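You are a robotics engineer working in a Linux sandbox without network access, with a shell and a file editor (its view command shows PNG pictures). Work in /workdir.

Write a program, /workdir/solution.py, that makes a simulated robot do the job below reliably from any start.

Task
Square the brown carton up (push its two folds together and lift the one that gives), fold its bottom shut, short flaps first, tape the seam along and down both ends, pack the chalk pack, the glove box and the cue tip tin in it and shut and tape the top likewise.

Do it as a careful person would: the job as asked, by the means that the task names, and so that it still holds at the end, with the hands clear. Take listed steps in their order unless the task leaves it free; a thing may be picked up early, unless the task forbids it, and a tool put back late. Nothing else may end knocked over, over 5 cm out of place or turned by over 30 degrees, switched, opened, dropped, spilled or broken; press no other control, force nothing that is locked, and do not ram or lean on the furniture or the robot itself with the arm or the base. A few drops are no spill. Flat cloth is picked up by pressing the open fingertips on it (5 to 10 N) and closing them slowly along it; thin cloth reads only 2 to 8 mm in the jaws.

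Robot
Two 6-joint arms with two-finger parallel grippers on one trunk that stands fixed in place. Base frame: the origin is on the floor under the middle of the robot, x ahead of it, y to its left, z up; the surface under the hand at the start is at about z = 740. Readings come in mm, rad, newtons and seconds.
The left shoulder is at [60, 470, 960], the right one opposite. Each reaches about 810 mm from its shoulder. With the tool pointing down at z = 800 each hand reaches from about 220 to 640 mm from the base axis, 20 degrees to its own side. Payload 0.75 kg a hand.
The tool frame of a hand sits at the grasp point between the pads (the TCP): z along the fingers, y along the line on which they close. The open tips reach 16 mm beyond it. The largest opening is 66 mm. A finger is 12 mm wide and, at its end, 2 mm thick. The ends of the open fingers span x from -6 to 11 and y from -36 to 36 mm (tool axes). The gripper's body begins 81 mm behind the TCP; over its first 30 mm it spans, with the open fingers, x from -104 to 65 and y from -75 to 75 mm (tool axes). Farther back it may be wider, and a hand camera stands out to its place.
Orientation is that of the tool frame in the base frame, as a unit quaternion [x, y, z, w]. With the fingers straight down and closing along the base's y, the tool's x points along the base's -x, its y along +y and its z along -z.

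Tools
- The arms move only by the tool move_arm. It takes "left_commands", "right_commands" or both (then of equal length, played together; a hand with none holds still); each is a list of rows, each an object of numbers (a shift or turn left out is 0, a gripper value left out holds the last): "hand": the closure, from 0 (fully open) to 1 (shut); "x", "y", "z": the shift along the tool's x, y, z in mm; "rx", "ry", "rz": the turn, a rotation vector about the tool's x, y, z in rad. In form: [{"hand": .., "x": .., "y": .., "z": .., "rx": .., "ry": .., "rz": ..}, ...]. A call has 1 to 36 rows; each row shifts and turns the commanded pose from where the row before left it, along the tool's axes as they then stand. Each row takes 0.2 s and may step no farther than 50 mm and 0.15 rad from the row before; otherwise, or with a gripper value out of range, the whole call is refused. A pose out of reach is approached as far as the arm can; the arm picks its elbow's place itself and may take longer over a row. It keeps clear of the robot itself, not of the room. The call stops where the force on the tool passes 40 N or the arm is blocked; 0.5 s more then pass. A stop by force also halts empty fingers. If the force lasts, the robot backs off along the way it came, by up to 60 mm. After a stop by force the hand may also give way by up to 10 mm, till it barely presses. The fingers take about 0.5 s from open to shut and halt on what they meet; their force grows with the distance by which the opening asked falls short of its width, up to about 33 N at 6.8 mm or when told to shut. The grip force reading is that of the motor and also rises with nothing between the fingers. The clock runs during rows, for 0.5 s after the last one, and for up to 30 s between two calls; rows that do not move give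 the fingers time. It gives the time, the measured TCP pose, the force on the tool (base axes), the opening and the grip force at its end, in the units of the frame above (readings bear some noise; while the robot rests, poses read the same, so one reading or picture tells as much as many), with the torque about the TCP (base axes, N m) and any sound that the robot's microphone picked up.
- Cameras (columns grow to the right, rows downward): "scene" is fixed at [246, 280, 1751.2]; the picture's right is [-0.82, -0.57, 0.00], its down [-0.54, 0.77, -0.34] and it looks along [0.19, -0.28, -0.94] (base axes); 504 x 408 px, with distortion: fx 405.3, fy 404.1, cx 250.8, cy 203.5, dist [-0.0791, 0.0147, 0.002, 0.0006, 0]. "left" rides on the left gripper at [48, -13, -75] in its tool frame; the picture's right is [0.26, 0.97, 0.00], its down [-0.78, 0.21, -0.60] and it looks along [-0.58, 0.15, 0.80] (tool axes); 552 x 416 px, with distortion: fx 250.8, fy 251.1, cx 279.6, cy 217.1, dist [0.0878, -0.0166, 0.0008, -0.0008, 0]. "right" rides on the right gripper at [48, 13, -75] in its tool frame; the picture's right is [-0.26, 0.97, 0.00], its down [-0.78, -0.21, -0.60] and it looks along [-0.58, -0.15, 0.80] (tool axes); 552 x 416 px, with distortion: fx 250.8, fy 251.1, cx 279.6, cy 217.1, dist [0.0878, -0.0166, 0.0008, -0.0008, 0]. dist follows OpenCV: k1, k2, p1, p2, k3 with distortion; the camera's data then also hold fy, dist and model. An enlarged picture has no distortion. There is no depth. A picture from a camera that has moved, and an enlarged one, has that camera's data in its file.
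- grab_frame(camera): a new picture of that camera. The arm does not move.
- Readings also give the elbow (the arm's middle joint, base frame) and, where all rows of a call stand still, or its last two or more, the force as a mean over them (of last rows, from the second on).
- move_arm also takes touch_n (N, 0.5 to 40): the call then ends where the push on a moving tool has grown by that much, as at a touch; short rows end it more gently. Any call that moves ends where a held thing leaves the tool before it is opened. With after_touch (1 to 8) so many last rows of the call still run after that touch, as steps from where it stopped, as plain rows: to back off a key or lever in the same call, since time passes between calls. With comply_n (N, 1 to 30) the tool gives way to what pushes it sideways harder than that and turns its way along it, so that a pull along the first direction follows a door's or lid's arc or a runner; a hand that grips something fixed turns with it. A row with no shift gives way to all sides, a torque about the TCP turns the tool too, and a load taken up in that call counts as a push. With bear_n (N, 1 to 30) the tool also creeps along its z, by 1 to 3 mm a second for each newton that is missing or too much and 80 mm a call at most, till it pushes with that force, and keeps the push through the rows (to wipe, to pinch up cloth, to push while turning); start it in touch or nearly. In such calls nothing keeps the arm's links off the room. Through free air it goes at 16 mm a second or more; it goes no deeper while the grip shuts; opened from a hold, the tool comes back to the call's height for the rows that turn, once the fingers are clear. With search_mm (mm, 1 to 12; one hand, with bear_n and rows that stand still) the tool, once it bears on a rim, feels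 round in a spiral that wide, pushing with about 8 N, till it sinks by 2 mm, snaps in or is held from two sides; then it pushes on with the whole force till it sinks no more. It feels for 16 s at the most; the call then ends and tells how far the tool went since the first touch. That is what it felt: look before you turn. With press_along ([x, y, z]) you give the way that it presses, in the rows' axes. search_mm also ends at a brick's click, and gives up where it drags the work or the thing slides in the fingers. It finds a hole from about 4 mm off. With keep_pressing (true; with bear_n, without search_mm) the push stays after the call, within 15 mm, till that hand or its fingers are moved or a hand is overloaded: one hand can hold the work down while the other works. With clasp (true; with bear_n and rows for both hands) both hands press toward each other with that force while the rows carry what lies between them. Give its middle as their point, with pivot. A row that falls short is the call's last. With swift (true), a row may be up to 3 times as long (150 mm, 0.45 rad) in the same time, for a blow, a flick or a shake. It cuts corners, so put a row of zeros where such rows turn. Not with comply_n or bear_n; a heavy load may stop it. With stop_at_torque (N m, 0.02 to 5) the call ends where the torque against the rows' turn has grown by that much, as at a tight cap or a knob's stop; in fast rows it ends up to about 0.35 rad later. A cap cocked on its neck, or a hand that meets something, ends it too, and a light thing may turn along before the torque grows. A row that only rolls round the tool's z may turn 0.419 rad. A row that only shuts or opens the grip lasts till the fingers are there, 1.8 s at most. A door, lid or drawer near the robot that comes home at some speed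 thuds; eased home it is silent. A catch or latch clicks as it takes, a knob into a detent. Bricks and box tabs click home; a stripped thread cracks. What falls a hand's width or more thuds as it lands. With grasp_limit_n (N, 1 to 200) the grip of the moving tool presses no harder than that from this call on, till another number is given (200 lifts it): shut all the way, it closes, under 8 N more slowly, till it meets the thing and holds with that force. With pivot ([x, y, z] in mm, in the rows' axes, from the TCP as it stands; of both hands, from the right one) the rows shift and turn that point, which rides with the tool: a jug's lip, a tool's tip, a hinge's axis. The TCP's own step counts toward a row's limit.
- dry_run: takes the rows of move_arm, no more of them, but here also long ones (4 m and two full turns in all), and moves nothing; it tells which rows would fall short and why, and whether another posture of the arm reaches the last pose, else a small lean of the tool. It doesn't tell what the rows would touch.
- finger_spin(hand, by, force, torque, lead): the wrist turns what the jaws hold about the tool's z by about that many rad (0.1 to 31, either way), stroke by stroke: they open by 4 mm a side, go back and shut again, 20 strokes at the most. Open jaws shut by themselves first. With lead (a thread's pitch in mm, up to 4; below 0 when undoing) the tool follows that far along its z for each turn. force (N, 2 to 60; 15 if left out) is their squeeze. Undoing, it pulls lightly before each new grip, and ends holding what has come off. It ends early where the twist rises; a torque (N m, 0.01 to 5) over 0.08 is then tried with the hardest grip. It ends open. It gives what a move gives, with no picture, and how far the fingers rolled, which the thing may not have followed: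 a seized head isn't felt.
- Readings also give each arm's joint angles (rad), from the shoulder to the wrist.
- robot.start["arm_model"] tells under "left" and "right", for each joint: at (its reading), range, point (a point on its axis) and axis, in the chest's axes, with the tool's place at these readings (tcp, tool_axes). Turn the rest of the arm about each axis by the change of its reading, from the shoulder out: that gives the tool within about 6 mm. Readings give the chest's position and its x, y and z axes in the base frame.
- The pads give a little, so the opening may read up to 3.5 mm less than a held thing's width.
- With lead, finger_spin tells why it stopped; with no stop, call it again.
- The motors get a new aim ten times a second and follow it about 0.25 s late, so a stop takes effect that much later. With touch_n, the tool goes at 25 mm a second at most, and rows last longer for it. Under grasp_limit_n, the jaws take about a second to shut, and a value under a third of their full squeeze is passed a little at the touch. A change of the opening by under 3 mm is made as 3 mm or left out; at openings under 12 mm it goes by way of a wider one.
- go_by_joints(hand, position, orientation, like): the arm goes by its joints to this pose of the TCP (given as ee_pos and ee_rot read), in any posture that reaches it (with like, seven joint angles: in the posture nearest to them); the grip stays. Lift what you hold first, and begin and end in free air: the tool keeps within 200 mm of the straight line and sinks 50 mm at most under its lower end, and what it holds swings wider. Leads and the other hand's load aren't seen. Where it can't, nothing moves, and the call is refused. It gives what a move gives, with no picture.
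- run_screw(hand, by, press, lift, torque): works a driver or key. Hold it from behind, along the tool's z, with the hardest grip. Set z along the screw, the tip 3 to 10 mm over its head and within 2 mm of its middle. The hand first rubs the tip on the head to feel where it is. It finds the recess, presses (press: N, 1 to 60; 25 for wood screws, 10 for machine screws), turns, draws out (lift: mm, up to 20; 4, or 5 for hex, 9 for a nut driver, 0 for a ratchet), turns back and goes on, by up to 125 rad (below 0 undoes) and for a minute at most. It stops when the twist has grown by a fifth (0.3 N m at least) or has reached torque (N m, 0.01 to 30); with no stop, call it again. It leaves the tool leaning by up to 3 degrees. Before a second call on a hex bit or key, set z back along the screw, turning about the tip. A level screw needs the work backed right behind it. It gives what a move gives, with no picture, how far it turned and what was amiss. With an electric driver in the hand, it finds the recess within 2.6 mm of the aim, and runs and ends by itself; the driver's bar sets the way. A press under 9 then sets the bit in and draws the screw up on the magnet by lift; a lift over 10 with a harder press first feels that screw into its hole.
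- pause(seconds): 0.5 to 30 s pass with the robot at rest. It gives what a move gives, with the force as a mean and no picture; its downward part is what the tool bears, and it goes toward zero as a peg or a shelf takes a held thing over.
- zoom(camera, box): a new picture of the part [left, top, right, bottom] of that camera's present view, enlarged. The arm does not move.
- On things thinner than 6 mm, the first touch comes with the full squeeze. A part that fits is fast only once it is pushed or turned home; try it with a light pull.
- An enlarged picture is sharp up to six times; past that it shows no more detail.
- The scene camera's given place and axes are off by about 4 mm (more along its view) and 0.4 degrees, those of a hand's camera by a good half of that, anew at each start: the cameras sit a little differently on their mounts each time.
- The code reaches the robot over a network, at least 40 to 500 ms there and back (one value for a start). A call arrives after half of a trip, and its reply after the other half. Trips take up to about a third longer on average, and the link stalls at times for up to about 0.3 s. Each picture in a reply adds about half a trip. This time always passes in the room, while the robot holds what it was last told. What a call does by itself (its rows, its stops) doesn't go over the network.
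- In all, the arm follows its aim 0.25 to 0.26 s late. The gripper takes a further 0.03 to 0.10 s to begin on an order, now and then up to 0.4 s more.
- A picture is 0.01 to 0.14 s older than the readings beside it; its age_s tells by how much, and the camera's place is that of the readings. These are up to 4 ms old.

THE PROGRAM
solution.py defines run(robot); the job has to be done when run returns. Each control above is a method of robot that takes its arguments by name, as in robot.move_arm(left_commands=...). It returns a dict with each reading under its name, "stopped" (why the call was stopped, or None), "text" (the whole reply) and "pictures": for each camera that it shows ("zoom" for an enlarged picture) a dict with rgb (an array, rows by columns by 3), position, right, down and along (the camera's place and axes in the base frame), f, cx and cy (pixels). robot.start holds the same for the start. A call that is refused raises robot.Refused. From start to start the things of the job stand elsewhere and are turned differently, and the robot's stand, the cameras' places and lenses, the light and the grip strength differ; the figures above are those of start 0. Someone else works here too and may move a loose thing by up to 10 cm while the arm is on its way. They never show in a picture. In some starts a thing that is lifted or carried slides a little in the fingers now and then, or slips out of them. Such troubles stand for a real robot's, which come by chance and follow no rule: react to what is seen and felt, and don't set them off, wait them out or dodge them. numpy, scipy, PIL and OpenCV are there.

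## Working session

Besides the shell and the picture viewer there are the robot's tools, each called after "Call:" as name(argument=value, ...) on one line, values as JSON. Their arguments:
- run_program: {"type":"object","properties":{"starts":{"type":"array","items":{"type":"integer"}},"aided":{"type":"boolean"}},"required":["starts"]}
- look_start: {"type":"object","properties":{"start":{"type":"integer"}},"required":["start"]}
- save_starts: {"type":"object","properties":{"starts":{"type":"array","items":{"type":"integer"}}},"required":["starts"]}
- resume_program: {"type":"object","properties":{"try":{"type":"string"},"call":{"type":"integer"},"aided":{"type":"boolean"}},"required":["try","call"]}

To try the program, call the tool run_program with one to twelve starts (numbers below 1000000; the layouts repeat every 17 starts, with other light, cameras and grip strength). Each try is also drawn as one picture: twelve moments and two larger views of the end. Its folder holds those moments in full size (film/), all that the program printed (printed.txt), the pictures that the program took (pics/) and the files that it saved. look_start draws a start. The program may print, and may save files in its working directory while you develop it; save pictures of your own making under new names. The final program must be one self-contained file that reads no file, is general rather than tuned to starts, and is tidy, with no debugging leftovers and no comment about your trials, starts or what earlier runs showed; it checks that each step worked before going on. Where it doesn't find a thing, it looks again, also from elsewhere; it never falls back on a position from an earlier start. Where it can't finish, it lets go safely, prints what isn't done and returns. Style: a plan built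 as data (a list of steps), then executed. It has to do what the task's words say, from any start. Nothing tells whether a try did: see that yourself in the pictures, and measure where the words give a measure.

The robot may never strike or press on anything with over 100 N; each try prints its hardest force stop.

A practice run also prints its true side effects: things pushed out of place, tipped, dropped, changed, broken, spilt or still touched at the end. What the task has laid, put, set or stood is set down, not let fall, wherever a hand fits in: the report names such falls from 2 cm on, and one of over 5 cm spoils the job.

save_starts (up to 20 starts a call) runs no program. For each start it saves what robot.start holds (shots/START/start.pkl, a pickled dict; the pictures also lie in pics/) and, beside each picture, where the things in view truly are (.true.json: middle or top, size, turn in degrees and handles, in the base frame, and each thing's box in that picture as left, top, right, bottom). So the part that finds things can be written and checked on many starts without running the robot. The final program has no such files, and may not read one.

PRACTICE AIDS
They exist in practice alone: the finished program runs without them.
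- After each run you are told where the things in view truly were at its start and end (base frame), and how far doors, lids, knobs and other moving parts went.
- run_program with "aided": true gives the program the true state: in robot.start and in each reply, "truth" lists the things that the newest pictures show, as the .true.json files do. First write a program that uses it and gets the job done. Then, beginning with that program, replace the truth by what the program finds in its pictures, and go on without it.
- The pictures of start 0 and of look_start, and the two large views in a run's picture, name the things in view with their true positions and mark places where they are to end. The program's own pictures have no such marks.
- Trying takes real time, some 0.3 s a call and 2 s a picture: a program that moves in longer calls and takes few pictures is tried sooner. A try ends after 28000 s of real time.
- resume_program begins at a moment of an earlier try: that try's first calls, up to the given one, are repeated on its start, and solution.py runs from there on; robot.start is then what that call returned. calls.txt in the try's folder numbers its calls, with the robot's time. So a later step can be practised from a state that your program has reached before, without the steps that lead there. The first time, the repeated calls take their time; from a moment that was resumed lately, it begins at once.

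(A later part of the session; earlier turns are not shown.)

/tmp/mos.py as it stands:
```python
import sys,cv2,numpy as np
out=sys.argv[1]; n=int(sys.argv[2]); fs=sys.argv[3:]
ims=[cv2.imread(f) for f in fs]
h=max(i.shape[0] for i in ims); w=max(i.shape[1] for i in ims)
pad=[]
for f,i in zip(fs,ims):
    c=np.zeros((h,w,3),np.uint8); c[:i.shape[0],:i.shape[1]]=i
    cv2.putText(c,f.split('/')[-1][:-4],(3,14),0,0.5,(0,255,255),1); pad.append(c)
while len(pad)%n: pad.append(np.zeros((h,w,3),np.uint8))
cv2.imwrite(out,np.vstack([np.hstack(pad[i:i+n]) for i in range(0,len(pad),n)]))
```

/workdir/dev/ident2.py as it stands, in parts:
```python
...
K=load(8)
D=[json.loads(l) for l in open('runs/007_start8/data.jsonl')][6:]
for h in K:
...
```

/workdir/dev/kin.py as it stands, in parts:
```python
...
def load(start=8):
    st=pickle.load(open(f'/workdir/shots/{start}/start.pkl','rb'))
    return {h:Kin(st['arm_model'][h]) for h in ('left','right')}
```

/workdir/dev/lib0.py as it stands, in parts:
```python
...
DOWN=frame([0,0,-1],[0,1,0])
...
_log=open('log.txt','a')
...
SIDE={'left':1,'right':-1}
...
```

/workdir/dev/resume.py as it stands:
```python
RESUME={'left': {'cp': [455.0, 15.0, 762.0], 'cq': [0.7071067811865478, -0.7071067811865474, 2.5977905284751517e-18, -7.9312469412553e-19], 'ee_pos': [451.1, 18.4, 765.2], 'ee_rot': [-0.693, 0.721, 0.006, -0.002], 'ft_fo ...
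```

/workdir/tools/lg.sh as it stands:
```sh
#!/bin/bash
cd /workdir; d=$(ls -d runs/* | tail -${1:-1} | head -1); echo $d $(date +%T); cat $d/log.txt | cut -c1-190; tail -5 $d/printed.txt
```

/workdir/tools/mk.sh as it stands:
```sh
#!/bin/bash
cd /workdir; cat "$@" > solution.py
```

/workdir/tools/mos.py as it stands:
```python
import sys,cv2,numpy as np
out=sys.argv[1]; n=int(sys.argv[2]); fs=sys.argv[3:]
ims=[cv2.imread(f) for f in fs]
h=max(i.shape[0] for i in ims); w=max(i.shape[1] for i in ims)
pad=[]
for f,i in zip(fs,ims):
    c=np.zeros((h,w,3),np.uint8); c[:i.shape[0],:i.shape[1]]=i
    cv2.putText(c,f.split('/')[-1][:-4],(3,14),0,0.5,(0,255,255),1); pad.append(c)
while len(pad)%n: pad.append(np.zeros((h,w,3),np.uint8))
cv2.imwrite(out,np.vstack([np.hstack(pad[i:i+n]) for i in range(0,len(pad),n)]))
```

```bash
cd /workdir; cat > dev/lib1.py <<'E'
import numpy as np, cv2, time, json, re, pickle, base64
from scipy.spatial.transform import Rotation as Rot
np.set_printoptions(precision=1, suppress=True, linewidth=200)
_dat=open('data.jsonl','a'); _log=open('log.txt','a')
def print(*a):
    _log.write(' '.join(str(x) for x in a)+'\n'); _log.flush()
X,Y,Z=np.eye(3); SIDE={'left':1,'right':-1}; TABLE=740.
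def unit(v):
    v=np.array(v,float); return v/np.linalg.norm(v)
def frame(z,y):
    z=unit(z); y=np.array(y,float); y=unit(y-z*(y@z)); return np.column_stack([np.cross(y,z),y,z])
def framex(z,x): return frame(z,np.cross(z,x))
def rot(ax,deg): return Rot.from_rotvec(unit(ax)*np.radians(deg)).as_matrix()
def cos(d): return np.cos(np.radians(d))
def sin(d): return np.sin(np.radians(d))
def Ry(t): c,s=np.cos(t),np.sin(t); return np.array([[c,0,s],[0,1,0],[-s,0,c]])
def Rz(t): c,s=np.cos(t),np.sin(t); return np.array([[c,-s,0],[s,c,0],[0,0,1]])
def fk(h,q):
    S=np.array([60,470*SIDE[h],960.]); A=Rz(q[0]); B=A@Ry(q[1]+q[2]); C=B@Rz(q[3]); R=C@Ry(q[4])@Rz(q[5])
    E=S+A@Ry(q[1])@[59.55,0,300]; W=E+300*B[:,2]; p=W+199.7*R[:,2]
    ax=np.array([Z,A[:,1],A[:,1],B[:,2],C[:,1],R[:,2]]); pt=np.array([S,S,E,W,W,W])
    return p,R,np.vstack([np.cross(ax,p-pt).T,ax.T])
QLO=np.radians([-175,-104,2,-175,-105,-175]); QHI=np.radians([175,70,178,175,126,175])
def iks(h,p,R):
    d=p-199.7*R[:,2]-[60,470*SIDE[h],960.]; q0=np.arctan2(d[1],d[0]); r=np.hypot(d[0],d[1]); D=np.linalg.norm(d)
    a,a0=np.hypot(59.55,300),np.arctan2(59.55,300)
    e=np.arccos(np.clip((D*D-a*a-300**2)/(600*a),-1,1)); q1=np.arctan2(r,d[2])-np.arctan2(300*np.sin(e),a+300*np.cos(e))-a0; q2=e+a0
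    M=(Rz(q0)@Ry(q1+q2)).T@R
    return [np.array([q0,q1,q2,np.arctan2(s*M[1,2],s*M[0,2]),s*np.arccos(np.clip(M[2,2],-1,1)),np.arctan2(s*M[2,1],-s*M[2,0])]) for s in (1,-1)]
def ik(h,p,R,near): return min(iks(h,np.array(p,float),R),key=lambda q:np.abs(q-near).sum())
def margin(q): return np.degrees(min((q-QLO).min(),(QHI-q).min(),q[2]-0.42))
KP=np.array([80,450,350,60,90,15.]); DB=np.array([.004,.0095,.009,.004,.004,.007]); BIAS=np.array([0,-.002,-.002,0,0,0])
class W:
    def __init__(s,p,R,F=(0,0,0),g=None,at=(0,0,0)):
        s.R=R; s.at=np.array(at,float); s.p=np.array(p,float); s.F=np.array(F,float); s.g=g
    @property
    def tcp(s): return s.p-s.R@s.at
    def but(s,d=(0,0,0),**k): return W(**{**dict(p=s.p+d,R=s.R,F=s.F,g=s.g,at=s.at),**k})
def blend(a,b,t):
    pa=a.tcp+a.R@b.at
    return W(pa+(b.p-pa)*t,a.R@Rot.from_rotvec(Rot.from_matrix(a.R.T@b.R).as_rotvec()*t).as_matrix(),a.F+(b.F-a.F)*t,b.g,b.at)
class Bot:
    def __init__(s,robot):
        s.r=robot; s.truth={}; s.last=robot.start if 'left_ee_pos' in robot.start else robot.pause(seconds=0.5)
        s.take(robot.start); s.cmd={h:s.pose(h) for h in SIDE}; s.aim={h:W(*s.pose(h)) for h in SIDE}
        s.q={h:ik(h,*s.pose(h),s.joints(h)) for h in SIDE}; s.lag={h:np.zeros(6) for h in SIDE}; s.mem={}; s.load={h:(0,np.zeros(3)) for h in SIDE}
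        if s.last['clock']>0 and 'RESUME' in globals():
            s.cmd,aim,s.q,s.lag,s.mem,s.load=pickle.loads(base64.b64decode(RESUME)); s.aim={h:W(**v) for h,v in aim.items()}
    def take(s,r):
        if 'left_ee_pos' in r: s.last=r
        for k in r:
            if 'sound' in k or 'heard' in k: print('SOUND',r['clock'],r[k])
        for t in r.get('truth') or []: s.truth[t['name']]=t
        return r
    def pose(s,h): return np.array(s.last[h+'_ee_pos'],float),Rot.from_quat(s.last[h+'_ee_rot']).as_matrix()
    def point(s,h,at=None):
        p,R=s.pose(h); return p+R@(s.aim[h].at if at is None else at)
    def joints(s,h): return np.array(s.last[h+'_joint angles'])[[0,1,3,4,5,6]]*([-1,1,1,-1,1,-1] if h=='left' else 1)
    def show(s,tag,hs=SIDE):
        for h in hs:
            a=s.aim[h]; print(f"{tag} t={s.last['clock']:.1f} {h[0]} p{s.point(h)} err{s.point(h)-a.p} re{np.degrees(Rot.from_matrix(s.pose(h)[1]@a.R.T).magnitude()):.1f} F{np.array(s.last[h+'_ft_force'])} op{s.last[h+'_opening']}")
    def row(s,h,w):
        q=ik(h,w.tcp,w.R,s.q[h])
        if margin(q)<0 or np.abs(q-s.q[h]).max()>0.7: raise RuntimeError(f'{h} cannot reach {w.tcp} q={np.degrees(q)} from {np.degrees(s.q[h])}')
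        s.lag[h]=np.clip(s.lag[h]+(q-s.q[h])/0.003,-1,1); s.q[h]=q; s.aim[h]=w
        J=fk(h,q)[2]; m,c=s.load[h]
        tq=J.T@np.r_[w.F+Z*m,np.cross(w.R@w.at,w.F)+np.cross(w.R@c,Z*m)]/1000
        p,R,_=fk(h,q+BIAS+DB*s.lag[h]+tq/KP); p0,R0=s.cmd[h]
        d=R0.T@(p-p0); rv=Rot.from_matrix(R0.T@R).as_rotvec()
        d*=min(1,49.5/max(1e-9,np.linalg.norm(d))); rv*=min(1,0.149/max(1e-9,np.linalg.norm(rv)))
        s.cmd[h]=(p0+R0@d,R0@Rot.from_rotvec(rv).as_matrix())
        row=dict(zip(('x','y','z','rx','ry','rz'),map(float,[*d,*rv])))
        if w.g is not None: row['hand']=float(w.g)
        return row
    def play(s,paths,**kw):
        n=max(len(v) for v in paths.values())
        for i0 in range(0,n,36):
            r=s.take(s.r.move_arm(**{h+'_commands':[s.row(h,p[min(i,len(p)-1)]) for i in range(i0,min(n,i0+36))] for h,p in paths.items()},**kw))
            if r['stopped']:
                print('STOP',r['stopped'][:300])
                for h in paths: s.cmd[h]=s.pose(h); s.aim[h]=W(*s.pose(h)); s.q[h]=ik(h,*s.pose(h),s.joints(h))
            s.save()
            if r['stopped']: break
        return r
    def save(s):
        r=s.last; st=base64.b64encode(pickle.dumps((s.cmd,{h:vars(w) for h,w in s.aim.items()},s.q,s.lag,s.mem,s.load))).decode()
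        _dat.write(json.dumps({'t':r['clock'],'state':st,**{h:{k:r[h+'_'+k] for k in ('ee_pos','ee_rot','ft_force','ft_torque','joint angles','opening')} for h in SIDE}})+'\n'); _dat.flush()
    def go(s,step=35,hold=0,**kw):
        t={h:kw.pop(h) for h in SIDE if h in kw}; t={h:v if isinstance(v,list) else [v] for h,v in t.items()}
        paths={h:[] for h in t}; cur={h:s.aim[h] for h in t}
        for i in range(max(len(v) for v in t.values())):
            nx={h:v[min(i,len(v)-1)] for h,v in t.items()}; st=step[min(i,len(step)-1)] if isinstance(step,(list,tuple)) else step
            n=int(np.ceil(max(max(np.linalg.norm(nx[h].tcp-cur[h].tcp)/st,Rot.from_matrix(cur[h].R.T@nx[h].R).magnitude()/0.125,np.linalg.norm(nx[h].F-cur[h].F)/3,1) for h in t)-1e-6))
            for h in t: paths[h]+=[blend(cur[h],nx[h],k/n) for k in range(1,n+1)]
            cur=nx
        for h in t: paths[h]+=[paths[h][-1]]*hold
        return s.play(paths,**kw)
    def goq(s,**t):
        t={h:(w if isinstance(w,tuple) else (w,s.q[h])) for h,w in t.items()}
        q1={h:ik(h,w.tcp,w.R,near) for h,(w,near) in t.items()}
        for n in range(1,200):
            paths={h:[W(*fk(h,s.q[h]+(q1[h]-s.q[h])*k/n)[:2],g=t[h][0].g) for k in range(n+1)] for h in t}
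            if all(np.linalg.norm(a.p-c.p)<38 and Rot.from_matrix(a.R.T@c.R).magnitude()<0.125 for p in paths.values() for a,c in zip(p,p[1:])) and max(np.abs(q1[h]-s.q[h]).max() for h in t)/n<0.2: break
        return s.play({h:p[1:-1]+[t[h][0]] for h,p in paths.items()})
    def grip(s,h,g,n=3,**kw): return s.play({h:[s.aim[h].but(g=g)]*n},**kw)
    def pic(s,c):
        p=s.take(s.r.grab_frame(camera=c))['pictures'][c]
        if c=='scene': s.sc=p
        return p
    def zoom(s,c,box): return s.take(s.r.zoom(camera=c,box=[int(v) for v in box]))['pictures']['zoom']
    def zoom_at(s,P,half):
        p=s.sc if hasattr(s,'sc') else s.pic('scene')
        u,v=proj(p,P); w=half*p['f']/((np.array(P)-p['position'])@p['along'])
        return s.zoom('scene',[max(0,u-w),max(0,v-w*.81),min(504,u+w),min(408,v+w*.81)])
def proj(p,P):
    d=np.array(P,float)-p['position']
    return p['cx']+p['f']*(d@p['right'])/(d@p['along']), p['cy']+p['f']*(d@p['down'])/(d@p['along'])
def carton(b,tag='',pic=True):
    b.truth={k:v for k,v in b.truth.items() if 'now' not in v}
    if pic: b.pic('scene')
    T=b.truth; s=tag; c=T.get('brown carton')
    if c: s+=f" C{c['centre']} yaw{c['yaw']} tilt{c['tilt']}"
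    for n,t in sorted(T.items(),key=lambda v:v[0].split()[::-1]):
        if 'now' in t:
            w=n.split()[2:]; s+=f" {''.join(x[0] if x!='bottom' else 'B' for x in w[:-1])}{'W' if w[-1]=='wall' else ''}={t['now']:.1f}"
    print(s)
def cframe(b):
    t=b.truth['brown carton inside']; a=t['yaw']+90
    ex=np.array([cos(a),sin(a),0]); o=np.array(t['top'])+44.5*ex; o[2]=740
    return o,ex,np.cross(Z,ex)
def gun(b,tag=''):
    b.pic('scene'); g=b.truth['red tape gun']; p,R=b.pose('right')
    print(tag,'gun',g['centre'],g['yaw'],g['tilt'],'in tool: c',R.T@(np.array(g['centre'])-p),'h',R.T@(np.array(g['handles'][0])-p),'F',b.last['right_ft_force'],'op',b.last['right_opening'])
E
cat > tools/res.py <<'E'
import sys,json,glob
d=glob.glob(f'/workdir/runs/{int(sys.argv[1]):03d}_*')[0]; n=int(sys.argv[2])
t=[float(l.split()[1]) for l in open(d+'/calls.txt') if l.split()[0]==str(n)][0]
D=[json.loads(l) for l in open(d+'/data.jsonl')]; D=[x for x in D if x['t']<=t+0.11][-1]
open('/workdir/dev/resume.py','w').write('RESUME='+repr(D['state'])+'\n')
print(d,t,D['t'])
E
cat > dev/e9.py <<'E'
def run(robot):
    b=Bot(robot); carton(b)
    o,ex,ey=cframe(b)
    P=lambda y,z,x=0:o+ex*x+ey*y+Z*z
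    AT=(-5,0,15)
    L=lambda y,z,lean,F=(0,0,0):W(P(y,z),rot(ex,-lean)@framex(-Z,ey),F,0.5,AT)
    Rr=lambda y,z,lean,F=(0,0,0):W(P(y,z),rot(ex,lean)@framex(-Z,-ey),F,0.5,AT)
    b.go(left=[L(125,60,25),L(125,2,25)],right=[Rr(-275,60,30),Rr(-275,8.5,30)],step=[35,12]); b.show('at')
    b.go(left=L(108,2,25,-ey*3),right=Rr(-258,8.5,30,ey*3),step=6); b.show('touch')
    for a in (2,6,10,15,20,30,45,60,75,85,92,97,102):
        fold=np.array([-110-150*cos(a),3.5+150*sin(a)]); d=unit(P(110,3.5)-P(*fold))
        F=min(15,max(2.5,2.6/sin(a)))
        lean=25+max(0,a-55)*0.75
        b.go(left=L(110,2,lean,-ey*F),right=Rr(*fold,30,d*F),step=6)
        carton(b,f'{a} F{F:.0f}'); print('   ',b.point('left')-o,b.point('right')-o,b.last['left_ft_force'],b.last['right_ft_force'])
        if a in (20,60,85,102): b.zoom_at(P(-50,60),260)
    b.go(left=L(130,10,50),right=Rr(-140,175,30),step=8); carton(b,'free')
    b.go(left=L(200,150,25),right=Rr(-250,200,30)); b.take(robot.pause(seconds=5)); carton(b,'free'); b.zoom_at(P(-50,60),260)
E
tools/mk.sh dev/lib1.py dev/e9.py
```

```text
(no output)
```

Call:
run_program(starts=[8], aided=true)

```text
start 8: the program ran to its end; ended at 40 s after 39 calls; force stops 0; side effects: none; picture: runs/016_start8/film.png
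truly, at the start (base frame, mm): chalk pack middle [616.0, 193.0, 753.0], turned -109.0 degrees; brown carton inside top [410.0, -55.0, 818.0], turned -90.0 degrees; glove box middle [497.0, 154.0, 756.0], turned -129.0 degrees; cue tip tin middle [409.0, 254.0, 752.0], turned 49.0 degrees; brown carton back bottom flap middle [366.0, -205.0, 751.0], turned to 0.0 degrees (shut 90.0, open 0.0); brown carton front bottom flap middle [366.0, -55.0, 742.0], turned to 0.0 degrees (shut 90.0, open 0.0); brown carton right bottom flap middle [370.0, -240.0, 744.0], turned to -0.0 degrees (shut 90.0, open 0.0); brown carton left bottom flap middle [370.0, -20.0, 748.0], turned to 0.0 degrees (shut 90.0, open 0.0); brown carton back wall middle [455.0, -205.0, 751.0], turned to 178.0 degrees (shut 90.0, open 0.0); brown carton right wall middle [455.0, -240.0, 744.0], turned to 2.0 degrees (shut 90.0, open 0.0); brown carton left wall middle [455.0, -20.0, 748.0], turned to 2.0 degrees (shut 90.0, open 0.0); brown carton back top flap middle [544.0, -205.0, 751.0], turned to 0.0 degrees (shut 90.0, open 0.0); brown carton right top flap middle [540.0, -240.0, 744.0], turned to -0.0 degrees (shut 90.0, open 0.0); brown carton front top flap middle [544.0, -55.0, 742.0], turned to 0.0 degrees (shut 90.0, open 0.0); brown carton left top flap middle [540.0, -20.0, 748.0], turned to 0.0 degrees (shut 90.0, open 0.0)
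truly, at the end (base frame, mm): brown carton middle [461.0, -55.0, 742.0], turned -91.0 degrees; chalk pack middle [616.0, 193.0, 753.0], turned -109.0 degrees; brown carton inside top [417.0, -54.0, 818.0], turned -91.0 degrees; glove box middle [491.0, 173.0, 756.0], turned -130.0 degrees; cue tip tin middle [409.0, 254.0, 752.0], turned 49.0 degrees; brown carton left wall middle [462.0, 11.0, 804.0], turned to 52.0 degrees (shut 90.0, open 0.0); brown carton right wall middle [460.0, -212.0, 802.0], turned to 52.0 degrees (shut 90.0, open 0.0); brown carton back wall middle [460.0, -147.0, 864.0], turned to 128.0 degrees (shut 90.0, open 0.0); brown carton left bottom flap middle [377.0, 11.0, 804.0], turned to 0.0 degrees (shut 90.0, open 0.0); brown carton right bottom flap middle [375.0, -212.0, 802.0], turned to -0.0 degrees (shut 90.0, open 0.0); brown carton left top flap middle [547.0, 10.0, 804.0], turned to 0.0 degrees (shut 90.0, open 0.0); brown carton right top flap middle [545.0, -213.0, 802.0], turned to -0.0 degrees (shut 90.0, open 0.0); brown carton back bottom flap middle [372.0, -146.0, 864.0], turned to 0.0 degrees (shut 90.0, open 0.0); brown carton back top flap middle [549.0, -148.0, 864.0], turned to 0.0 degrees (shut 90.0, open 0.0); red tape gun middle [484.0, -463.0, 769.0], turned 5.0 degrees; brown carton front bottom flap middle [372.0, -54.0, 742.0], turned to 0.0 degrees (shut 90.0, open 0.0)
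truly, parts that move: brown carton back bottom flap turns from 90 (shut) to 0 (open) degrees: 0 at the start, 0 to 0 on the way, 0 at the end; brown carton front bottom flap turns from 90 (shut) to 0 (open) degrees: 0 at the start, 0 to 0 on the way, 0 at the end; brown carton right bottom flap turns from 90 (shut) to 0 (open) degrees: -0 at the start, -0 to -0 on the way, -0 at the end; brown carton left bottom flap turns from 90 (shut) to 0 (open) degrees: 0 at the start, 0 to 0 on the way, 0 at the end; brown carton back wall turns from 90 (shut) to 0 (open) degrees: 178 at the start, 68.9 to 178 on the way, 128 at the end; brown carton right wall turns from 90 (shut) to 0 (open) degrees: 2 at the start, 2 to 111.1 on the way, 52 at the end; brown carton left wall turns from 90 (shut) to 0 (open) degrees: 2 at the start, 2 to 111.1 on the way, 52 at the end; brown carton back top flap turns from 90 (shut) to 0 (open) degrees: 0 at the start, 0 to 0 on the way, 0 at the end
```

```bash
cd /workdir; tools/lg.sh; python3 tools/mos.py /tmp/m1.png 3 $(ls runs/016_start8/pics/*zoom.png | tail -6)
```

```text
runs/016_start8 12:40:55
 bB=0.0 fB=0.0 lB=0.0 rB=-0.0 bt=0.0 ft=0.0 lt=0.0 rt=-0.0 bW=178.0 lW=2.0 rW=2.0
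at t=4.7 l p[454.5  71.1 745.2] err[0.  1.1 3.2] re0.3 F[-8.3  7.5  9. ] op32.2
at t=4.7 r p[ 454.9 -326.4  749.6] err[0.4 3.6 1.1] re0.9 F[-4.2 -0.3  3.8] op32.9
touch t=5.9 l p[458.4  56.3 745. ] err[3.9 3.3 3. ] re0.6 F[-8.7 13.8  7.9] op32.6
touch t=5.9 r p[ 454.4 -307.4  748.8] err[-0.1  5.6  0.3] re0.9 F[-4.1 -5.   3.5] op32.9
2 F15 bB=0.0 fB=0.0 lB=0.0 rB=-0.0 bt=0.0 ft=0.0 lt=0.0 bW=178.0 lW=2.0 rW=2.0
    [  5.2 109.7   5.8] [  -0.5 -252.6    8.9] [6.3, 10.0, 5.3] [-3.3, -13.5, 0.5]
6 F15 bB=0.0 fB=0.0 lB=0.0 rB=-0.0 bt=0.0 ft=0.0 lt=0.0 bW=178.0 lW=2.0 rW=2.0
    [  5.1 109.7   5.8] [  -0.8 -252.1   17.9] [6.5, 10.3, 5.1] [4.3, -12.0, -4.6]
10 F15 bB=0.0 fB=0.0 lB=0.0 rB=-0.0 bt=0.0 ft=0.0 lt=0.0 rt=-0.0 bW=178.0 lW=2.0 rW=2.0
    [  5.  109.8   5.8] [  -1.9 -251.8   28.5] [5.9, 11.2, 5.3] [3.7, -12.8, -4.1]
15 F10 bB=0.0 fB=0.0 lB=0.0 rB=-0.0 bt=0.0 ft=0.0 lt=0.0 rt=-0.0 bW=178.0 lW=2.0 rW=2.0
    [  5.  110.    5.9] [  -2.8 -250.8   40.1] [6.7, 6.1, 4.8] [-0.5, -10.1, -3.7]
20 F8 bB=0.0 fB=0.0 lB=0.0 rB=-0.0 bt=0.0 ft=0.0 lt=0.0 rt=-0.0 bW=178.0 lW=2.0 rW=2.0
    [  4.9 110.1   5.9] [   0.3 -249.5   54.6] [4.7, 6.8, 5.5] [-0.9, -7.7, -3.3]
30 F5 bB=0.0 fB=0.0 lB=0.0 rB=-0.0 bt=0.0 ft=0.0 lt=0.0 rt=-0.0 bW=178.0 lW=2.1 rW=2.0
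    [  5.1 110.5   5.9] [   1.4 -246.    76.1] [4.5, 4.4, 4.0] [-1.4, -9.9, -3.5]
45 F4 bB=0.0 fB=0.0 lB=0.0 rB=-0.0 bt=0.0 ft=0.0 lt=0.0 rt=-0.0 bW=178.0 lW=2.1 rW=2.1
    [  6.  113.8   5.7] [   7.8 -236.3  107.6] [2.0, 5.5, 6.8] [-1.4, -13.5, -0.3]
60 F3 bB=0.0 fB=0.0 lB=0.0 rB=-0.0 bt=0.0 ft=0.0 lt=0.0 rt=-0.0 bW=177.9 lW=2.1 rW=2.1
    [ 14.9 124.7   5.4] [  16.3 -217.3  135.5] [4.7, 8.5, 7.5] [-1.2, -17.5, 3.4]
75 F3 C[463.0, -55.0, 742.0] yaw-91.0 tilt0 bB=0.0 fB=0.0 lB=0.0 rB=-0.0 bt=0.0 ft=0.0 lt=0.0 rt=-0.0 bW=105.4 lW=74.6 rW=74.6
    [  5.5 111.2   6.4] [   0.3 -148.3  150. ] [-0.3, 4.2, 6.9] [-5.6, -5.1, 3.3]
85 F3 C[463.0, -59.0, 742.0] yaw-91.0 tilt0 bB=0.0 fB=0.0 lB=0.0 rB=-0.0 bt=0.0 ft=0.0 lt=0.0 rt=-0.0 bW=92.9 lW=87.1 rW=87.1
    [  5.4 107.8  11.6] [   0.6 -120.9  156.2] [1.2, 2.8, 7.7] [-4.5, -5.2, 4.3]
92 F3 C[462.0, -65.0, 742.0] yaw-91.0 tilt0 bB=0.0 fB=0.0 lB=0.0 rB=-0.0 bt=0.0 ft=0.0 lt=0.0 rt=-0.0 bW=83.4 lW=96.6 rW=96.6
    [  6.5 104.4  17.6] [   0.2 -101.5  155.7] [0.5, 3.8, 14.0] [-6.5, -5.9, 3.6]
97 F3 C[461.0, -70.0, 742.0] yaw-91.0 tilt0 bB=0.0 fB=0.0 lB=0.0 rB=-0.0 bt=0.0 ft=0.0 lt=0.0 rt=-0.0 bW=76.6 lW=103.4 rW=103.4
    [  7.5 102.2  21.8] [ -0.1 -89.6 153. ] [0.2, 3.3, 15.7] [-4.9, -5.3, 1.5]
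102 F3 C[462.0, -77.0, 742.0] yaw-91.0 tilt0 bB=0.0 fB=0.0 lB=0.0 rB=-0.0 bt=0.0 ft=0.0 lt=0.0 rt=-0.0 bW=68.9 lW=111.1 rW=111.1
    [  7.9 100.4  26.9] [ -0.4 -76.8 148. ] [-1.3, 3.8, 20.1] [-5.0, -5.4, 0.0]
free C[461.0, -55.0, 742.0] yaw-91.0 tilt0 bB=0.0 fB=0.0 lB=0.0 rB=-0.0 bt=0.0 ft=0.0 lt=0.0 rt=-0.0 bW=128.0 lW=52.0 rW=52.0
free C[461.0, -55.0, 742.0] yaw-91.0 tilt0 bB=0.0 fB=0.0 lB=0.0 rB=-0.0 bt=0.0 lt=0.0 rt=-0.0 bW=128.0 lW=52.0 rW=52.0
```

View /tmp/m1.png

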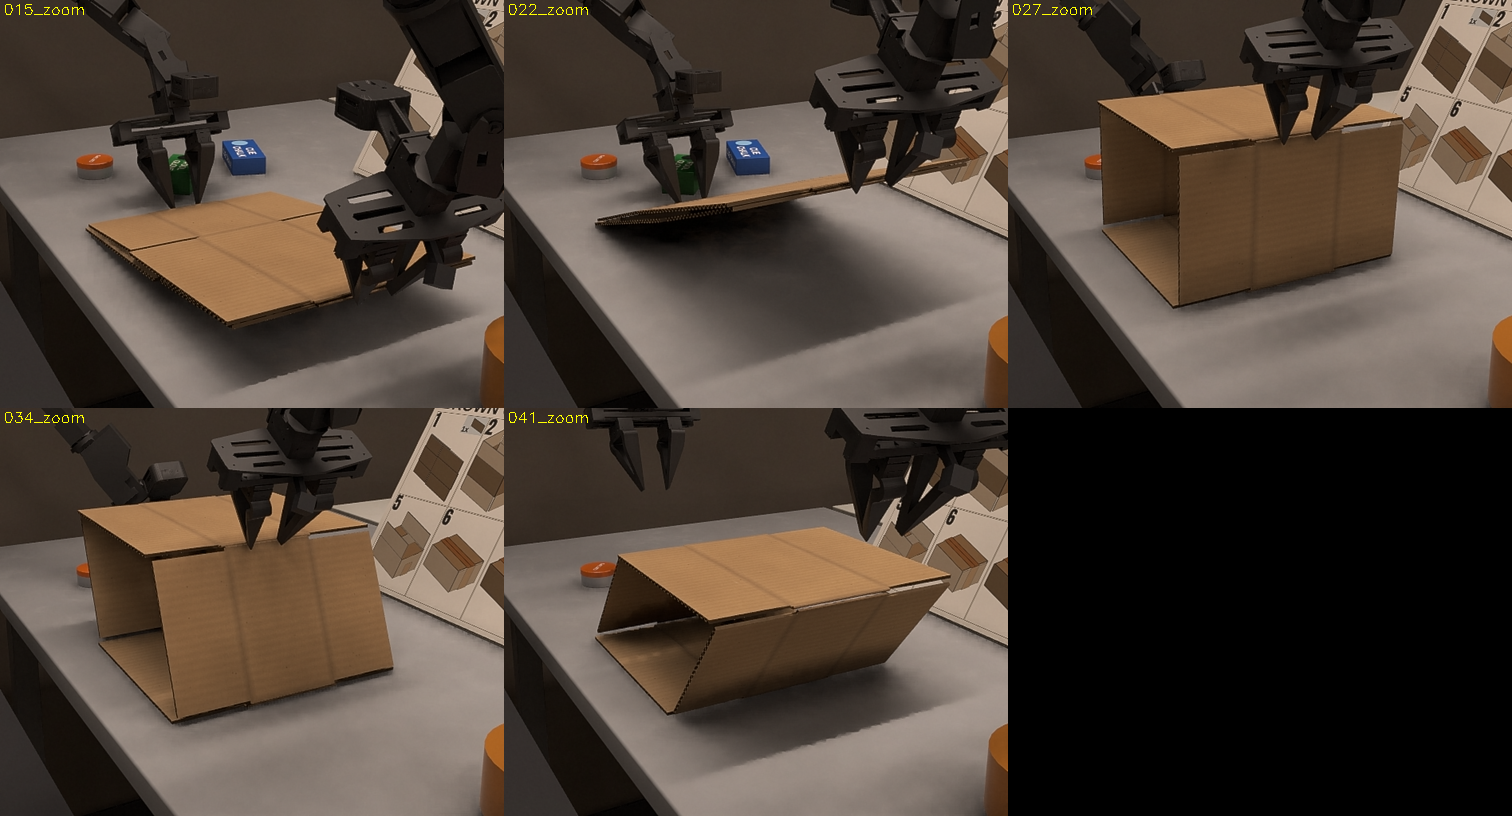

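```bash
cd /workdir; cat > dev/e10.py <<'E'
def run(robot):
    b=Bot(robot); carton(b)
    for first,top,wait in ((1,95,0),(0,95,20),(0,120,0),(0,135,0),(0,150,0)):
        b.pic('scene'); o,ex,ey=cframe(b); th=b.truth['brown carton left wall']['now']
        P=lambda y,z,x=0:o+ex*x+ey*y+Z*z
        L=lambda y,z,lean,F=(0,0,0):W(P(y,z),rot(ex,-lean)@framex(-Z,-ex),F,1,(0,-2,16))
        Rr=lambda y,z,lean,F=(0,0,0):W(P(y,z),rot(ex,lean)@framex(-Z,-ey),F,0.5,(-5,0,15))
        fold=lambda a:np.array([-110-150*cos(a),3.5+150*sin(a)])
        f=fold(th); k=np.array([-cos(th/2),sin(th/2)])
        if th<80:
            b.go(left=[L(125,60,24+th/8),L(125,0,24+th/8)],right=[Rr(*(f+15*k+[0,40]),30),Rr(*(f+15*k),30)],step=[35,12]); b.show('at')
            b.go(left=L(110,1,24+th/8,-ey*2),right=Rr(*f,30,ey*2),step=6); b.show('touch')
        else: b.go(right=[Rr(*(f+15*k+[0,40]),30),Rr(*(f+15*k),30),Rr(*f,30)],step=[35,12,6])
        for a in (2,6,10,15,20,30,45,60,70,80):
            if a<th-1: continue
            d=unit(P(110,3.5)-P(*fold(a))); F=min(14,max(4,2.8/sin(a)))
            b.go(left=L(110,1,24+a/8,-ey*F*d[1]),right=Rr(*fold(a),30,d*F),step=6)
            if first: carton(b,f'{a} F{F:.0f}'); print('   ',b.point('left')-o,b.point('right')-o,b.last['left_ft_force'],b.last['right_ft_force'])
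        N=lambda a:rot(ex,max(0,25-(a-80)/2))@(-Z*9)
        a0=max(th,85)
        b.go(right=Rr(*fold(a0),30,N(a0)),step=6); b.go(left=[L(125,10,34),L(200,120,34),L(330,200,0)]); carton(b,'one hand')
        b.go(right=[Rr(*fold(a),30,N(a)) for a in np.linspace(a0,top,6)[1:]],step=8); carton(b,'top'); b.show('top',['right']); b.zoom_at(P(0,60),260)
        if wait: b.take(robot.pause(seconds=wait)); carton(b,'waited'); b.show('top',['right'])
        b.go(right=[Rr(*fold(a),30,N(a)/2) for a in np.linspace(top,top-30,4)[1:]]+[Rr(-200,190,30)],step=15); carton(b,f'FREE {top} {wait}')
        b.take(robot.pause(seconds=3)); carton(b,'later')
E
tools/mk.sh dev/lib1.py dev/e10.py
```

```text
(no output)
```

Call:
run_program(starts=[8], aided=true)

```text
start 8: the program ran to its end; ended at 155 s after 96 calls; force stops 0; side effects: none; picture: runs/017_start8/film.png
truly, at the start (base frame, mm): chalk pack middle [616.0, 193.0, 753.0], turned -109.0 degrees; brown carton inside top [410.0, -55.0, 818.0], turned -90.0 degrees; glove box middle [497.0, 154.0, 756.0], turned -129.0 degrees; cue tip tin middle [409.0, 254.0, 752.0], turned 49.0 degrees; brown carton back bottom flap middle [366.0, -205.0, 751.0], turned to 0.0 degrees (shut 90.0, open 0.0); brown carton front bottom flap middle [366.0, -55.0, 742.0], turned to 0.0 degrees (shut 90.0, open 0.0); brown carton right bottom flap middle [370.0, -240.0, 744.0], turned to -0.0 degrees (shut 90.0, open 0.0); brown carton left bottom flap middle [370.0, -20.0, 748.0], turned to 0.0 degrees (shut 90.0, open 0.0); brown carton back wall middle [455.0, -205.0, 751.0], turned to 178.0 degrees (shut 90.0, open 0.0); brown carton right wall middle [455.0, -240.0, 744.0], turned to 2.0 degrees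 (shut 90.0, open 0.0); brown carton left wall middle [455.0, -20.0, 748.0], turned to 2.0 degrees (shut 90.0, open 0.0); brown carton back top flap middle [544.0, -205.0, 751.0], turned to 0.0 degrees (shut 90.0, open 0.0); brown carton right top flap middle [540.0, -240.0, 744.0], turned to -0.0 degrees (shut 90.0, open 0.0); brown carton front top flap middle [544.0, -55.0, 742.0], turned to 0.0 degrees (shut 90.0, open 0.0); brown carton left top flap middle [540.0, -20.0, 748.0], turned to 0.0 degrees (shut 90.0, open 0.0)
truly, at the end (base frame, mm): brown carton middle [477.0, 22.0, 742.0], turned -94.0 degrees; chalk pack middle [616.0, 193.0, 753.0], turned -109.0 degrees; brown carton inside top [433.0, 25.0, 818.0], turned -94.0 degrees; glove box middle [508.0, 204.0, 756.0], turned -126.0 degrees; cue tip tin middle [409.0, 254.0, 752.0], turned 49.0 degrees; brown carton right wall middle [469.0, -91.0, 819.0], turned to 88.7 degrees (shut 90.0, open 0.0); brown carton right bottom flap middle [384.0, -85.0, 818.0], turned to -0.0 degrees (shut 90.0, open 0.0); brown carton right top flap middle [554.0, -97.0, 818.0], turned to -0.0 degrees (shut 90.0, open 0.0); brown carton left wall middle [485.0, 132.0, 819.0], turned to 88.7 degrees (shut 90.0, open 0.0); brown carton left bottom flap middle [400.0, 138.0, 819.0], turned to 0.0 degrees (shut 90.0, open 0.0); brown carton left top flap middle [570.0, 126.0, 819.0], turned to 0.5 degrees (shut 90.0, open 0.0); brown carton back wall middle [477.0, 19.0, 895.0], turned to 91.3 degrees (shut 90.0, open 0.0); brown carton back bottom flap middle [388.0, 25.0, 895.0], turned to 0.0 degrees (shut 90.0, open 0.0); brown carton back top flap middle [565.0, 13.0, 895.0], turned to 0.0 degrees (shut 90.0,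 open 0.0); red tape gun middle [484.0, -463.0, 769.0], turned 5.0 degrees; brown carton front bottom flap middle [389.0, 29.0, 742.0], turned to 0.1 degrees (shut 90.0, open 0.0)
truly, parts that move: brown carton back bottom flap turns from 90 (shut) to 0 (open) degrees: 0 at the start, 0 to 0 on the way, 0 at the end; brown carton front bottom flap turns from 90 (shut) to 0 (open) degrees: 0 at the start, 0 to 0.1 on the way, 0.1 at the end; brown carton right bottom flap turns from 90 (shut) to 0 (open) degrees: -0 at the start, -0 to -0 on the way, -0 at the end; brown carton left bottom flap turns from 90 (shut) to 0 (open) degrees: 0 at the start, 0 to 0 on the way, 0 at the end; brown carton back wall turns from 90 (shut) to 0 (open) degrees: 178 at the start, 45 to 178 on the way, 91.3 at the end; brown carton right wall turns from 90 (shut) to 0 (open) degrees: 2 at the start, 2 to 135 on the way, 88.7 at the end; brown carton left wall turns from 90 (shut) to 0 (open) degrees: 2 at the start, 2 to 135 on the way, 88.7 at the end; brown carton back top flap turns from 90 (shut) to 0 (open) degrees: 0 at the start, 0 to 0 on the way, 0 at the end
```

```bash
cd /workdir; tools/lg.sh | sed -E 's/ [a-z](B|t)=-?0.0//g'
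```

```text
runs/017_start8 12:46:19
 bW=178.0 lW=2.0 rW=2.0
at t=4.9 l p[453.7  71.7 739.1] err[-0.8  1.7 -0.9] re0.6 F[-6.8  4.7  3.1] op0.0
at t=4.9 r p[ 454.7 -325.2  750.6] err[0.2 4.7 1.6] re0.8 F[-3.8 -0.1  3.9] op32.9
touch t=6.1 l p[453.1  53.5 741.3] err[-1.4 -1.5  0.3] re0.6 F[-7.   9.3  3.7] op0.0
touch t=6.1 r p[ 454.9 -310.6  749.2] err[0.4 4.3 0.5] re0.9 F[-4.2 -4.5  3.3] op32.9
2 F14 bW=178.0 lW=2.0 rW=2.0
    [  0.8 107.8   1.4] [   1.4 -256.     8.7] [1.9, 13.4, 5.2] [-4.7, -16.8, 2.1]
6 F14 fB=0.1 bW=175.2 lW=4.8 rW=4.8
    [  0.8 107.6   1.2] [   0.4 -255.5   18.3] [6.0, 10.2, 7.2] [3.8, -13.8, -4.5]
10 F14 fB=0.1 bW=170.9 lW=9.1 rW=9.1
    [  0.7 107.6   1.3] [   1.4 -254.5   29.1] [4.8, 9.0, 5.1] [5.1, -13.2, -3.6]
15 F11 fB=0.1 bW=166.4 lW=13.6 rW=13.6
    [  0.6 107.7   1.2] [  -0.3 -252.3   41.1] [5.5, 6.3, 3.1] [0.0, -11.5, -2.4]
20 F8 fB=0.1 bW=166.0 lW=14.0 rW=14.0
    [  0.7 107.8   1.2] [   0.5 -250.8   54.2] [6.5, 3.6, 2.3] [-2.0, -9.9, -3.4]
30 F6 fB=0.1 bW=166.0 lW=14.0 rW=14.0
    [  0.7 108.6   1.1] [   2.  -246.7   76.7] [5.6, 1.7, 1.1] [-1.6, -10.4, -2.2]
45 F4 C[459.0, -53.0, 742.0] yaw-91.0 tilt0 fB=0.1 bW=136.4 lW=43.6 rW=43.6
    [  0.6 110.5   0.5] [   0.2 -214.6  108.3] [4.0, 0.9, -1.1] [-0.9, -4.7, -2.5]
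60 F4 C[459.0, -54.0, 742.0] yaw-91.0 tilt0 bW=120.4 lW=59.6 rW=59.6
    [  0.6 110.4  -0.3] [   0.4 -183.5  134.2] [4.1, 1.2, -2.4] [-0.9, -3.9, -1.6]
70 F4 C[459.0, -55.0, 742.0] yaw-91.0 tilt0 bW=109.7 lW=70.3 rW=70.3
    [  0.2 110.4  -1.2] [   0.3 -159.1  146.5] [5.5, 0.7, -3.0] [-1.1, -4.5, 0.8]
80 F4 C[458.0, -55.0, 742.0] yaw-90.0 tilt0 bW=98.6 lW=81.4 rW=81.4
    [ -0.2 110.6  -1.3] [  -0.6 -131.6  154.1] [4.7, -0.2, -4.1] [-6.8, -4.4, 5.1]
one hand C[458.0, -55.0, 742.0] yaw-90.0 tilt0 ft=0.1 bW=93.6 lW=86.4 rW=86.4
top C[458.0, -55.0, 742.0] yaw-90.0 tilt0 ft=0.1 bW=82.9 lW=97.1 rW=97.1
top t=30.3 r p[ 454.6 -145.9  895.9] err[0.1 6.  3. ] re0.8 F[-4.7 -3.3  8.1] op32.9
FREE 95 0 C[458.0, -47.0, 742.0] yaw-91.0 tilt0 fB=0.1 ft=0.1 bW=139.1 lW=40.9 rW=40.9
later C[458.0, -47.0, 742.0] yaw-91.0 tilt0 fB=0.1 ft=0.1 bW=139.1 lW=40.9 rW=40.9
at t=40.6 l p[459.8  73.7 742.9] err[-0.8 -4.5  2.9] re0.4 F[-6.   4.8  5.6] op0.0
at t=40.6 r p[ 456.  -281.4  846.8] err[ 1.7  2.8 -0.2] re0.5 F[2.1 0.5 2.9] op32.9
touch t=41.9 l p[458.1  61.9 740.6] err[-2.3 -1.3 -0.4] re0.7 F[-8.1  8.2  4.5] op0.0
touch t=41.9 r p[ 457.6 -267.2  844.5] err[3.  3.  2.8] re0.8 F[-5.8 -4.   4.5] op32.9
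one hand C[460.0, -50.0, 742.0] yaw-92.0 tilt0 fB=0.1 ft=0.1 bW=92.1 lW=87.9 rW=87.9
top C[460.0, -50.0, 742.0] yaw-92.0 tilt0 fB=0.1 ft=0.1 bW=81.9 lW=98.1 rW=98.1
top t=54.4 r p[ 457.1 -138.4  895.4] err[0.3 5.3 2.4] re0.8 F[-4.4 -4.2  7.3] op32.9
waited C[460.0, -50.0, 742.0] yaw-92.0 tilt0 fB=0.1 bW=81.2 lW=98.8 rW=98.8
top t=75.4 r p[ 457.1 -136.1  895.1] err[0.3 7.6 2.1] re0.9 F[-1.7 -1.5  6.3] op32.9
FREE 95 20 C[460.0, -47.0, 742.0] yaw-92.0 tilt0 fB=0.1 bW=130.7 lW=49.3 rW=49.3
later C[460.0, -47.0, 742.0] yaw-92.0 tilt0 fB=0.1 bW=130.7 lW=49.3 rW=49.3
at t=85.7 l p[463.5  72.4 743.7] err[-1.3 -6.   3.7] re0.6 F[-6.   3.1  4.4] op0.0
at t=85.7 r p[ 453.3 -265.4  863.9] err[0.6 2.5 0.5] re0.8 F[2.2 0.7 2.1] op32.9
touch t=87.0 l p[461.2  61.6 741.1] err[-3.1 -1.8  0.1] re0.9 F[-7.7  9.6  3.7] op0.0
touch t=87.0 r p[ 457.1 -251.3  860.9] err[3.9 3.  3.7] re0.8 F[-3.4 -5.2  5.5] op32.9
one hand C[462.0, -50.0, 742.0] yaw-93.0 tilt0 fB=0.1 ft=0.1 bW=92.1 lW=87.9 rW=87.9
top C[462.0, -47.0, 742.0] yaw-93.0 tilt0 fB=0.1 ft=0.1 bW=57.0 lW=123.0 rW=123.0
top t=99.9 r p[458.8 -83.  864.7] err[-0.4 -1.5 -8.7] re1.2 F[-5.  -5.1  2.2] op32.9
FREE 120 0 C[463.0, -39.0, 742.0] yaw-93.0 tilt0 ft=0.1 bW=114.9 lW=65.1 rW=65.1
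later C[463.0, -39.0, 742.0] yaw-93.0 tilt0 ft=0.1 bW=114.9 lW=65.1 rW=65.1
at t=111.0 l p[472.   78.3 748.9] err[ 3.1 -7.2  8.9] re1.1 F[-4.5  2.2  7.3] op0.0
at t=111.0 r p[ 454.3 -222.3  888.5] err[1.6 2.6 0.9] re0.6 F[ 0.7 -0.1  2.1] op32.9
touch t=112.2 l p[469.5  70.1 742.9] err[ 1.3 -0.4  1.9] re0.4 F[-7.   7.2  4.4] op0.0
touch t=112.2 r p[ 454.8 -207.3  883.6] err[1.5 4.9 4.1] re1.1 F[-5.6 -4.5  3.9] op33.1
one hand C[462.0, -45.0, 742.0] yaw-93.0 tilt0 fB=0.1 ft=0.1 bW=90.3 lW=89.7 rW=89.7
top C[467.0, -34.0, 742.0] yaw-93.0 tilt0 fB=0.1 ft=0.1 bW=45.0 lW=135.0 rW=135.0
top t=124.3 r p[465.3 -45.4 847.8] err[ 3.1 -2.1 -1.8] re0.7 F[-6. -7.  7.] op33.1
FREE 135 0 C[467.0, -30.0, 742.0] yaw-93.0 tilt0 fB=0.1 bW=96.4 lW=83.6 rW=83.6
later C[467.0, -30.0, 742.0] yaw-93.0 tilt0 fB=0.1 bW=96.4 lW=83.6 rW=83.6
one hand C[467.0, -30.0, 742.0] yaw-93.0 tilt0 fB=0.1 ft=0.1 bW=92.5 lW=87.5 rW=87.5
top C[479.0, 16.0, 742.0] yaw-94.0 tilt0 fB=0.1 ft=0.1 lt=0.4 bW=45.0 lW=135.0 rW=135.0
top t=146.7 r p[477.7 -10.5 832.1] err[10.3 -0.1 13.6] re1.2 F[ -6.3 -10.3  17.5] op33.5
FREE 150 0 C[477.0, 22.0, 742.0] yaw-94.0 tilt0 fB=0.1 lt=0.5 bW=91.3 lW=88.7 rW=88.7
later C[477.0, 22.0, 742.0] yaw-94.0 tilt0 fB=0.1 lt=0.5 bW=91.3 lW=88.7 rW=88.7
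```

```bash
cd /workdir; cat > dev/steps1.py <<'E'
def square(b,wait=10):
    b.pic('scene'); o,ex,ey=cframe(b)
    P=lambda y,z,x=0:o+ex*x+ey*y+Z*z
    L=lambda y,z,lean,F=(0,0,0):W(P(y,z),rot(ex,-lean)@framex(-Z,-ex),F,1,(0,-2,16))
    Rr=lambda y,z,F=(0,0,0):W(P(y,z),rot(ex,30)@framex(-Z,-ey),F,0.5,(-5,0,15))
    fold=lambda a:np.array([-110-150*cos(a),3.5+150*sin(a)])
    b.go(left=[L(120,60,24),L(120,0,24),L(110,1,24,-ey*2)],right=[Rr(-275,60),Rr(-275,8.7),Rr(*fold(2),ey*2)],step=[35,12,6])
    l=[];r=[]
    for a in (2,6,10,15,20,30,45,60,70,80):
        d=unit(P(110,3.5)-P(*fold(a))); F=np.interp(a,[10,20,45,70],[15,12,6,4])
        l.append(L(110,1,24+a/8,-ey*F*d[1])); r.append(Rr(*fold(a),d*F))
    b.go(left=l,right=r,step=9); carton(b,'80')
    N=lambda a:rot(ex,max(0,25-(a-80)/1.5))@(-Z*np.interp(a,[90,135],[9,5]))
    b.go(right=Rr(*fold(85),N(85)),step=6); b.go(left=[L(120,40,30),L(160,150,30),L(330,200,0)])
    b.go(right=[Rr(*fold(a),N(a)) for a in np.linspace(85,135,6)[1:]],step=10); carton(b,'top')
    b.take(b.r.pause(seconds=wait))
    b.go(right=[Rr(*fold(a),-Z*f) for a,f in ((120,3),(105,2),(92,0))]+[Rr(-135,185),Rr(-220,230)],step=[15,15,10,15,35]); carton(b,'FREE')
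def tilt_pose(h,n,pair,tau):
    return rot(pair,tau)@frame(n,pair)
E
cat > dev/e11.py <<'E'
def run(robot):
    b=Bot(robot); carton(b)
    b.go(right=W([330,-250,1050],rot(Y,55)@DOWN)); b.pic('right')
    b.go(right=W([330,-250,1050],rot(Z,-50)@rot(Y,45)@DOWN)); b.pic('right')
    b.go(right=W([330,-250,1000],DOWN))
    square(b)
E
tools/mk.sh dev/lib1.py dev/steps1.py dev/e11.py
cat > /tmp/t.py <<'E'
exec(open('/workdir/dev/lib1.py').read().replace("def print(*a):","def _p(*a):"))
for h,s in SIDE.items():
    for x0,y0 in ((330,-100),(400,0),(467,-130),(467,0)):
        for roll in (-90,0,90,180):
            R=rot(Y,roll)@framex(-s*Y,-Z); p=np.array([x0,y0+s*129,860.])
            print(h,x0,y0,roll,*[np.degrees(q).round() for q in iks(h,p,R)])
E
cd /tmp; python3 t.py
```

```text
left 330 -100 -90 [ -42.   43.  115. -130.   75. -107.] [-42.  43. 115.  50. -75.  73.]
left 330 -100 0 [ -42.   43.  115. -130.   75.  163.] [-42.  43. 115.  50. -75. -17.]
left 330 -100 90 [ -42.   43.  115. -130.   75.   73.] [ -42.   43.  115.   50.  -75. -107.]
left 330 -100 180 [ -42.   43.  115. -130.   75.  -17.] [-42.  43. 115.  50. -75. 163.]
left 400 0 -90 [ -23.   44.  113. -111.   81. -112.] [-23.  44. 113.  69. -81.  68.]
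left 400 0 0 [ -23.   44.  113. -111.   81.  158.] [-23.  44. 113.  69. -81. -22.]
left 400 0 90 [ -23.   44.  113. -111.   81.   68.] [ -23.   44.  113.   69.  -81. -112.]
left 400 0 180 [ -23.   44.  113. -111.   81.  -22.] [-23.  44. 113.  69. -81. 158.]
left 467 -130 -90 [ -34.   56.   80. -116.   68. -128.] [-34.  56.  80.  64. -68.  52.]
left 467 -130 0 [ -34.   56.   80. -116.   68.  142.] [-34.  56.  80.  64. -68. -38.]
left 467 -130 90 [ -34.   56.   80. -116.   68.   52.] [ -34.   56.   80.   64.  -68. -128.]
left 467 -130 180 [ -34.   56.   80. -116.   68.  -38.] [-34.  56.  80.  64. -68. 142.]
left 467 0 -90 [ -19.   49.   97. -106.   80. -122.] [-19.  49.  97.  74. -80.  58.]
left 467 0 0 [ -19.   49.   97. -106.   80.  148.] [-19.  49.  97.  74. -80. -32.]
left 467 0 90 [ -19.   49.   97. -106.   80.   58.] [ -19.   49.   97.   74.  -80. -122.]
left 467 0 180 [ -19.   49.   97. -106.   80.  -32.] [-19.  49.  97.  74. -80. 148.]
right 330 -100 -90 [  9.  39. 134.  99.  89.  97.] [  9.  39. 134. -81. -89. -83.]
right 330 -100 0 [   9.   39.  134.   99.   89. -173.] [  9.  39. 134. -81. -89.   7.]
right 330 -100 90 [  9.  39. 134.  99.  89. -83.] [  9.  39. 134. -81. -89.  97.]
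right 330 -100 180 [  9.  39. 134.  99.  89.   7.] [   9.   39.  134.  -81.  -89. -173.]
right 400 0 -90 [ 23.  44. 113. 111.  81. 112.] [ 23.  44. 113. -69. -81. -68.]
right 400 0 0 [  23.   44.  113.  111.   81. -158.] [ 23.  44. 113. -69. -81.  22.]
right 400 0 90 [ 23.  44. 113. 111.  81. -68.] [ 23.  44. 113. -69. -81. 112.]
right 400 0 180 [ 23.  44. 113. 111.  81.  22.] [  23.   44.  113.  -69.  -81. -158.]
right 467 -130 -90 [  2.  47. 104.  91.  89. 119.] [  2.  47. 104. -89. -89. -61.]
right 467 -130 0 [   2.   47.  104.   91.   89. -151.] [  2.  47. 104. -89. -89.  29.]
right 467 -130 90 [  2.  47. 104.  91.  89. -61.] [  2.  47. 104. -89. -89. 119.]
right 467 -130 180 [  2.  47. 104.  91.  89.  29.] [   2.   47.  104.  -89.  -89. -151.]
right 467 0 -90 [ 19.  49.  97. 106.  80. 122.] [ 19.  49.  97. -74. -80. -58.]
right 467 0 0 [  19.   49.   97.  106.   80. -148.] [ 19.  49.  97. -74. -80.  32.]
right 467 0 90 [ 19.  49.  97. 106.  80. -58.] [ 19.  49.  97. -74. -80. 122.]
right 467 0 180 [ 19.  49.  97. 106.  80.  32.] [  19.   49.   97.  -74.  -80. -148.]
```

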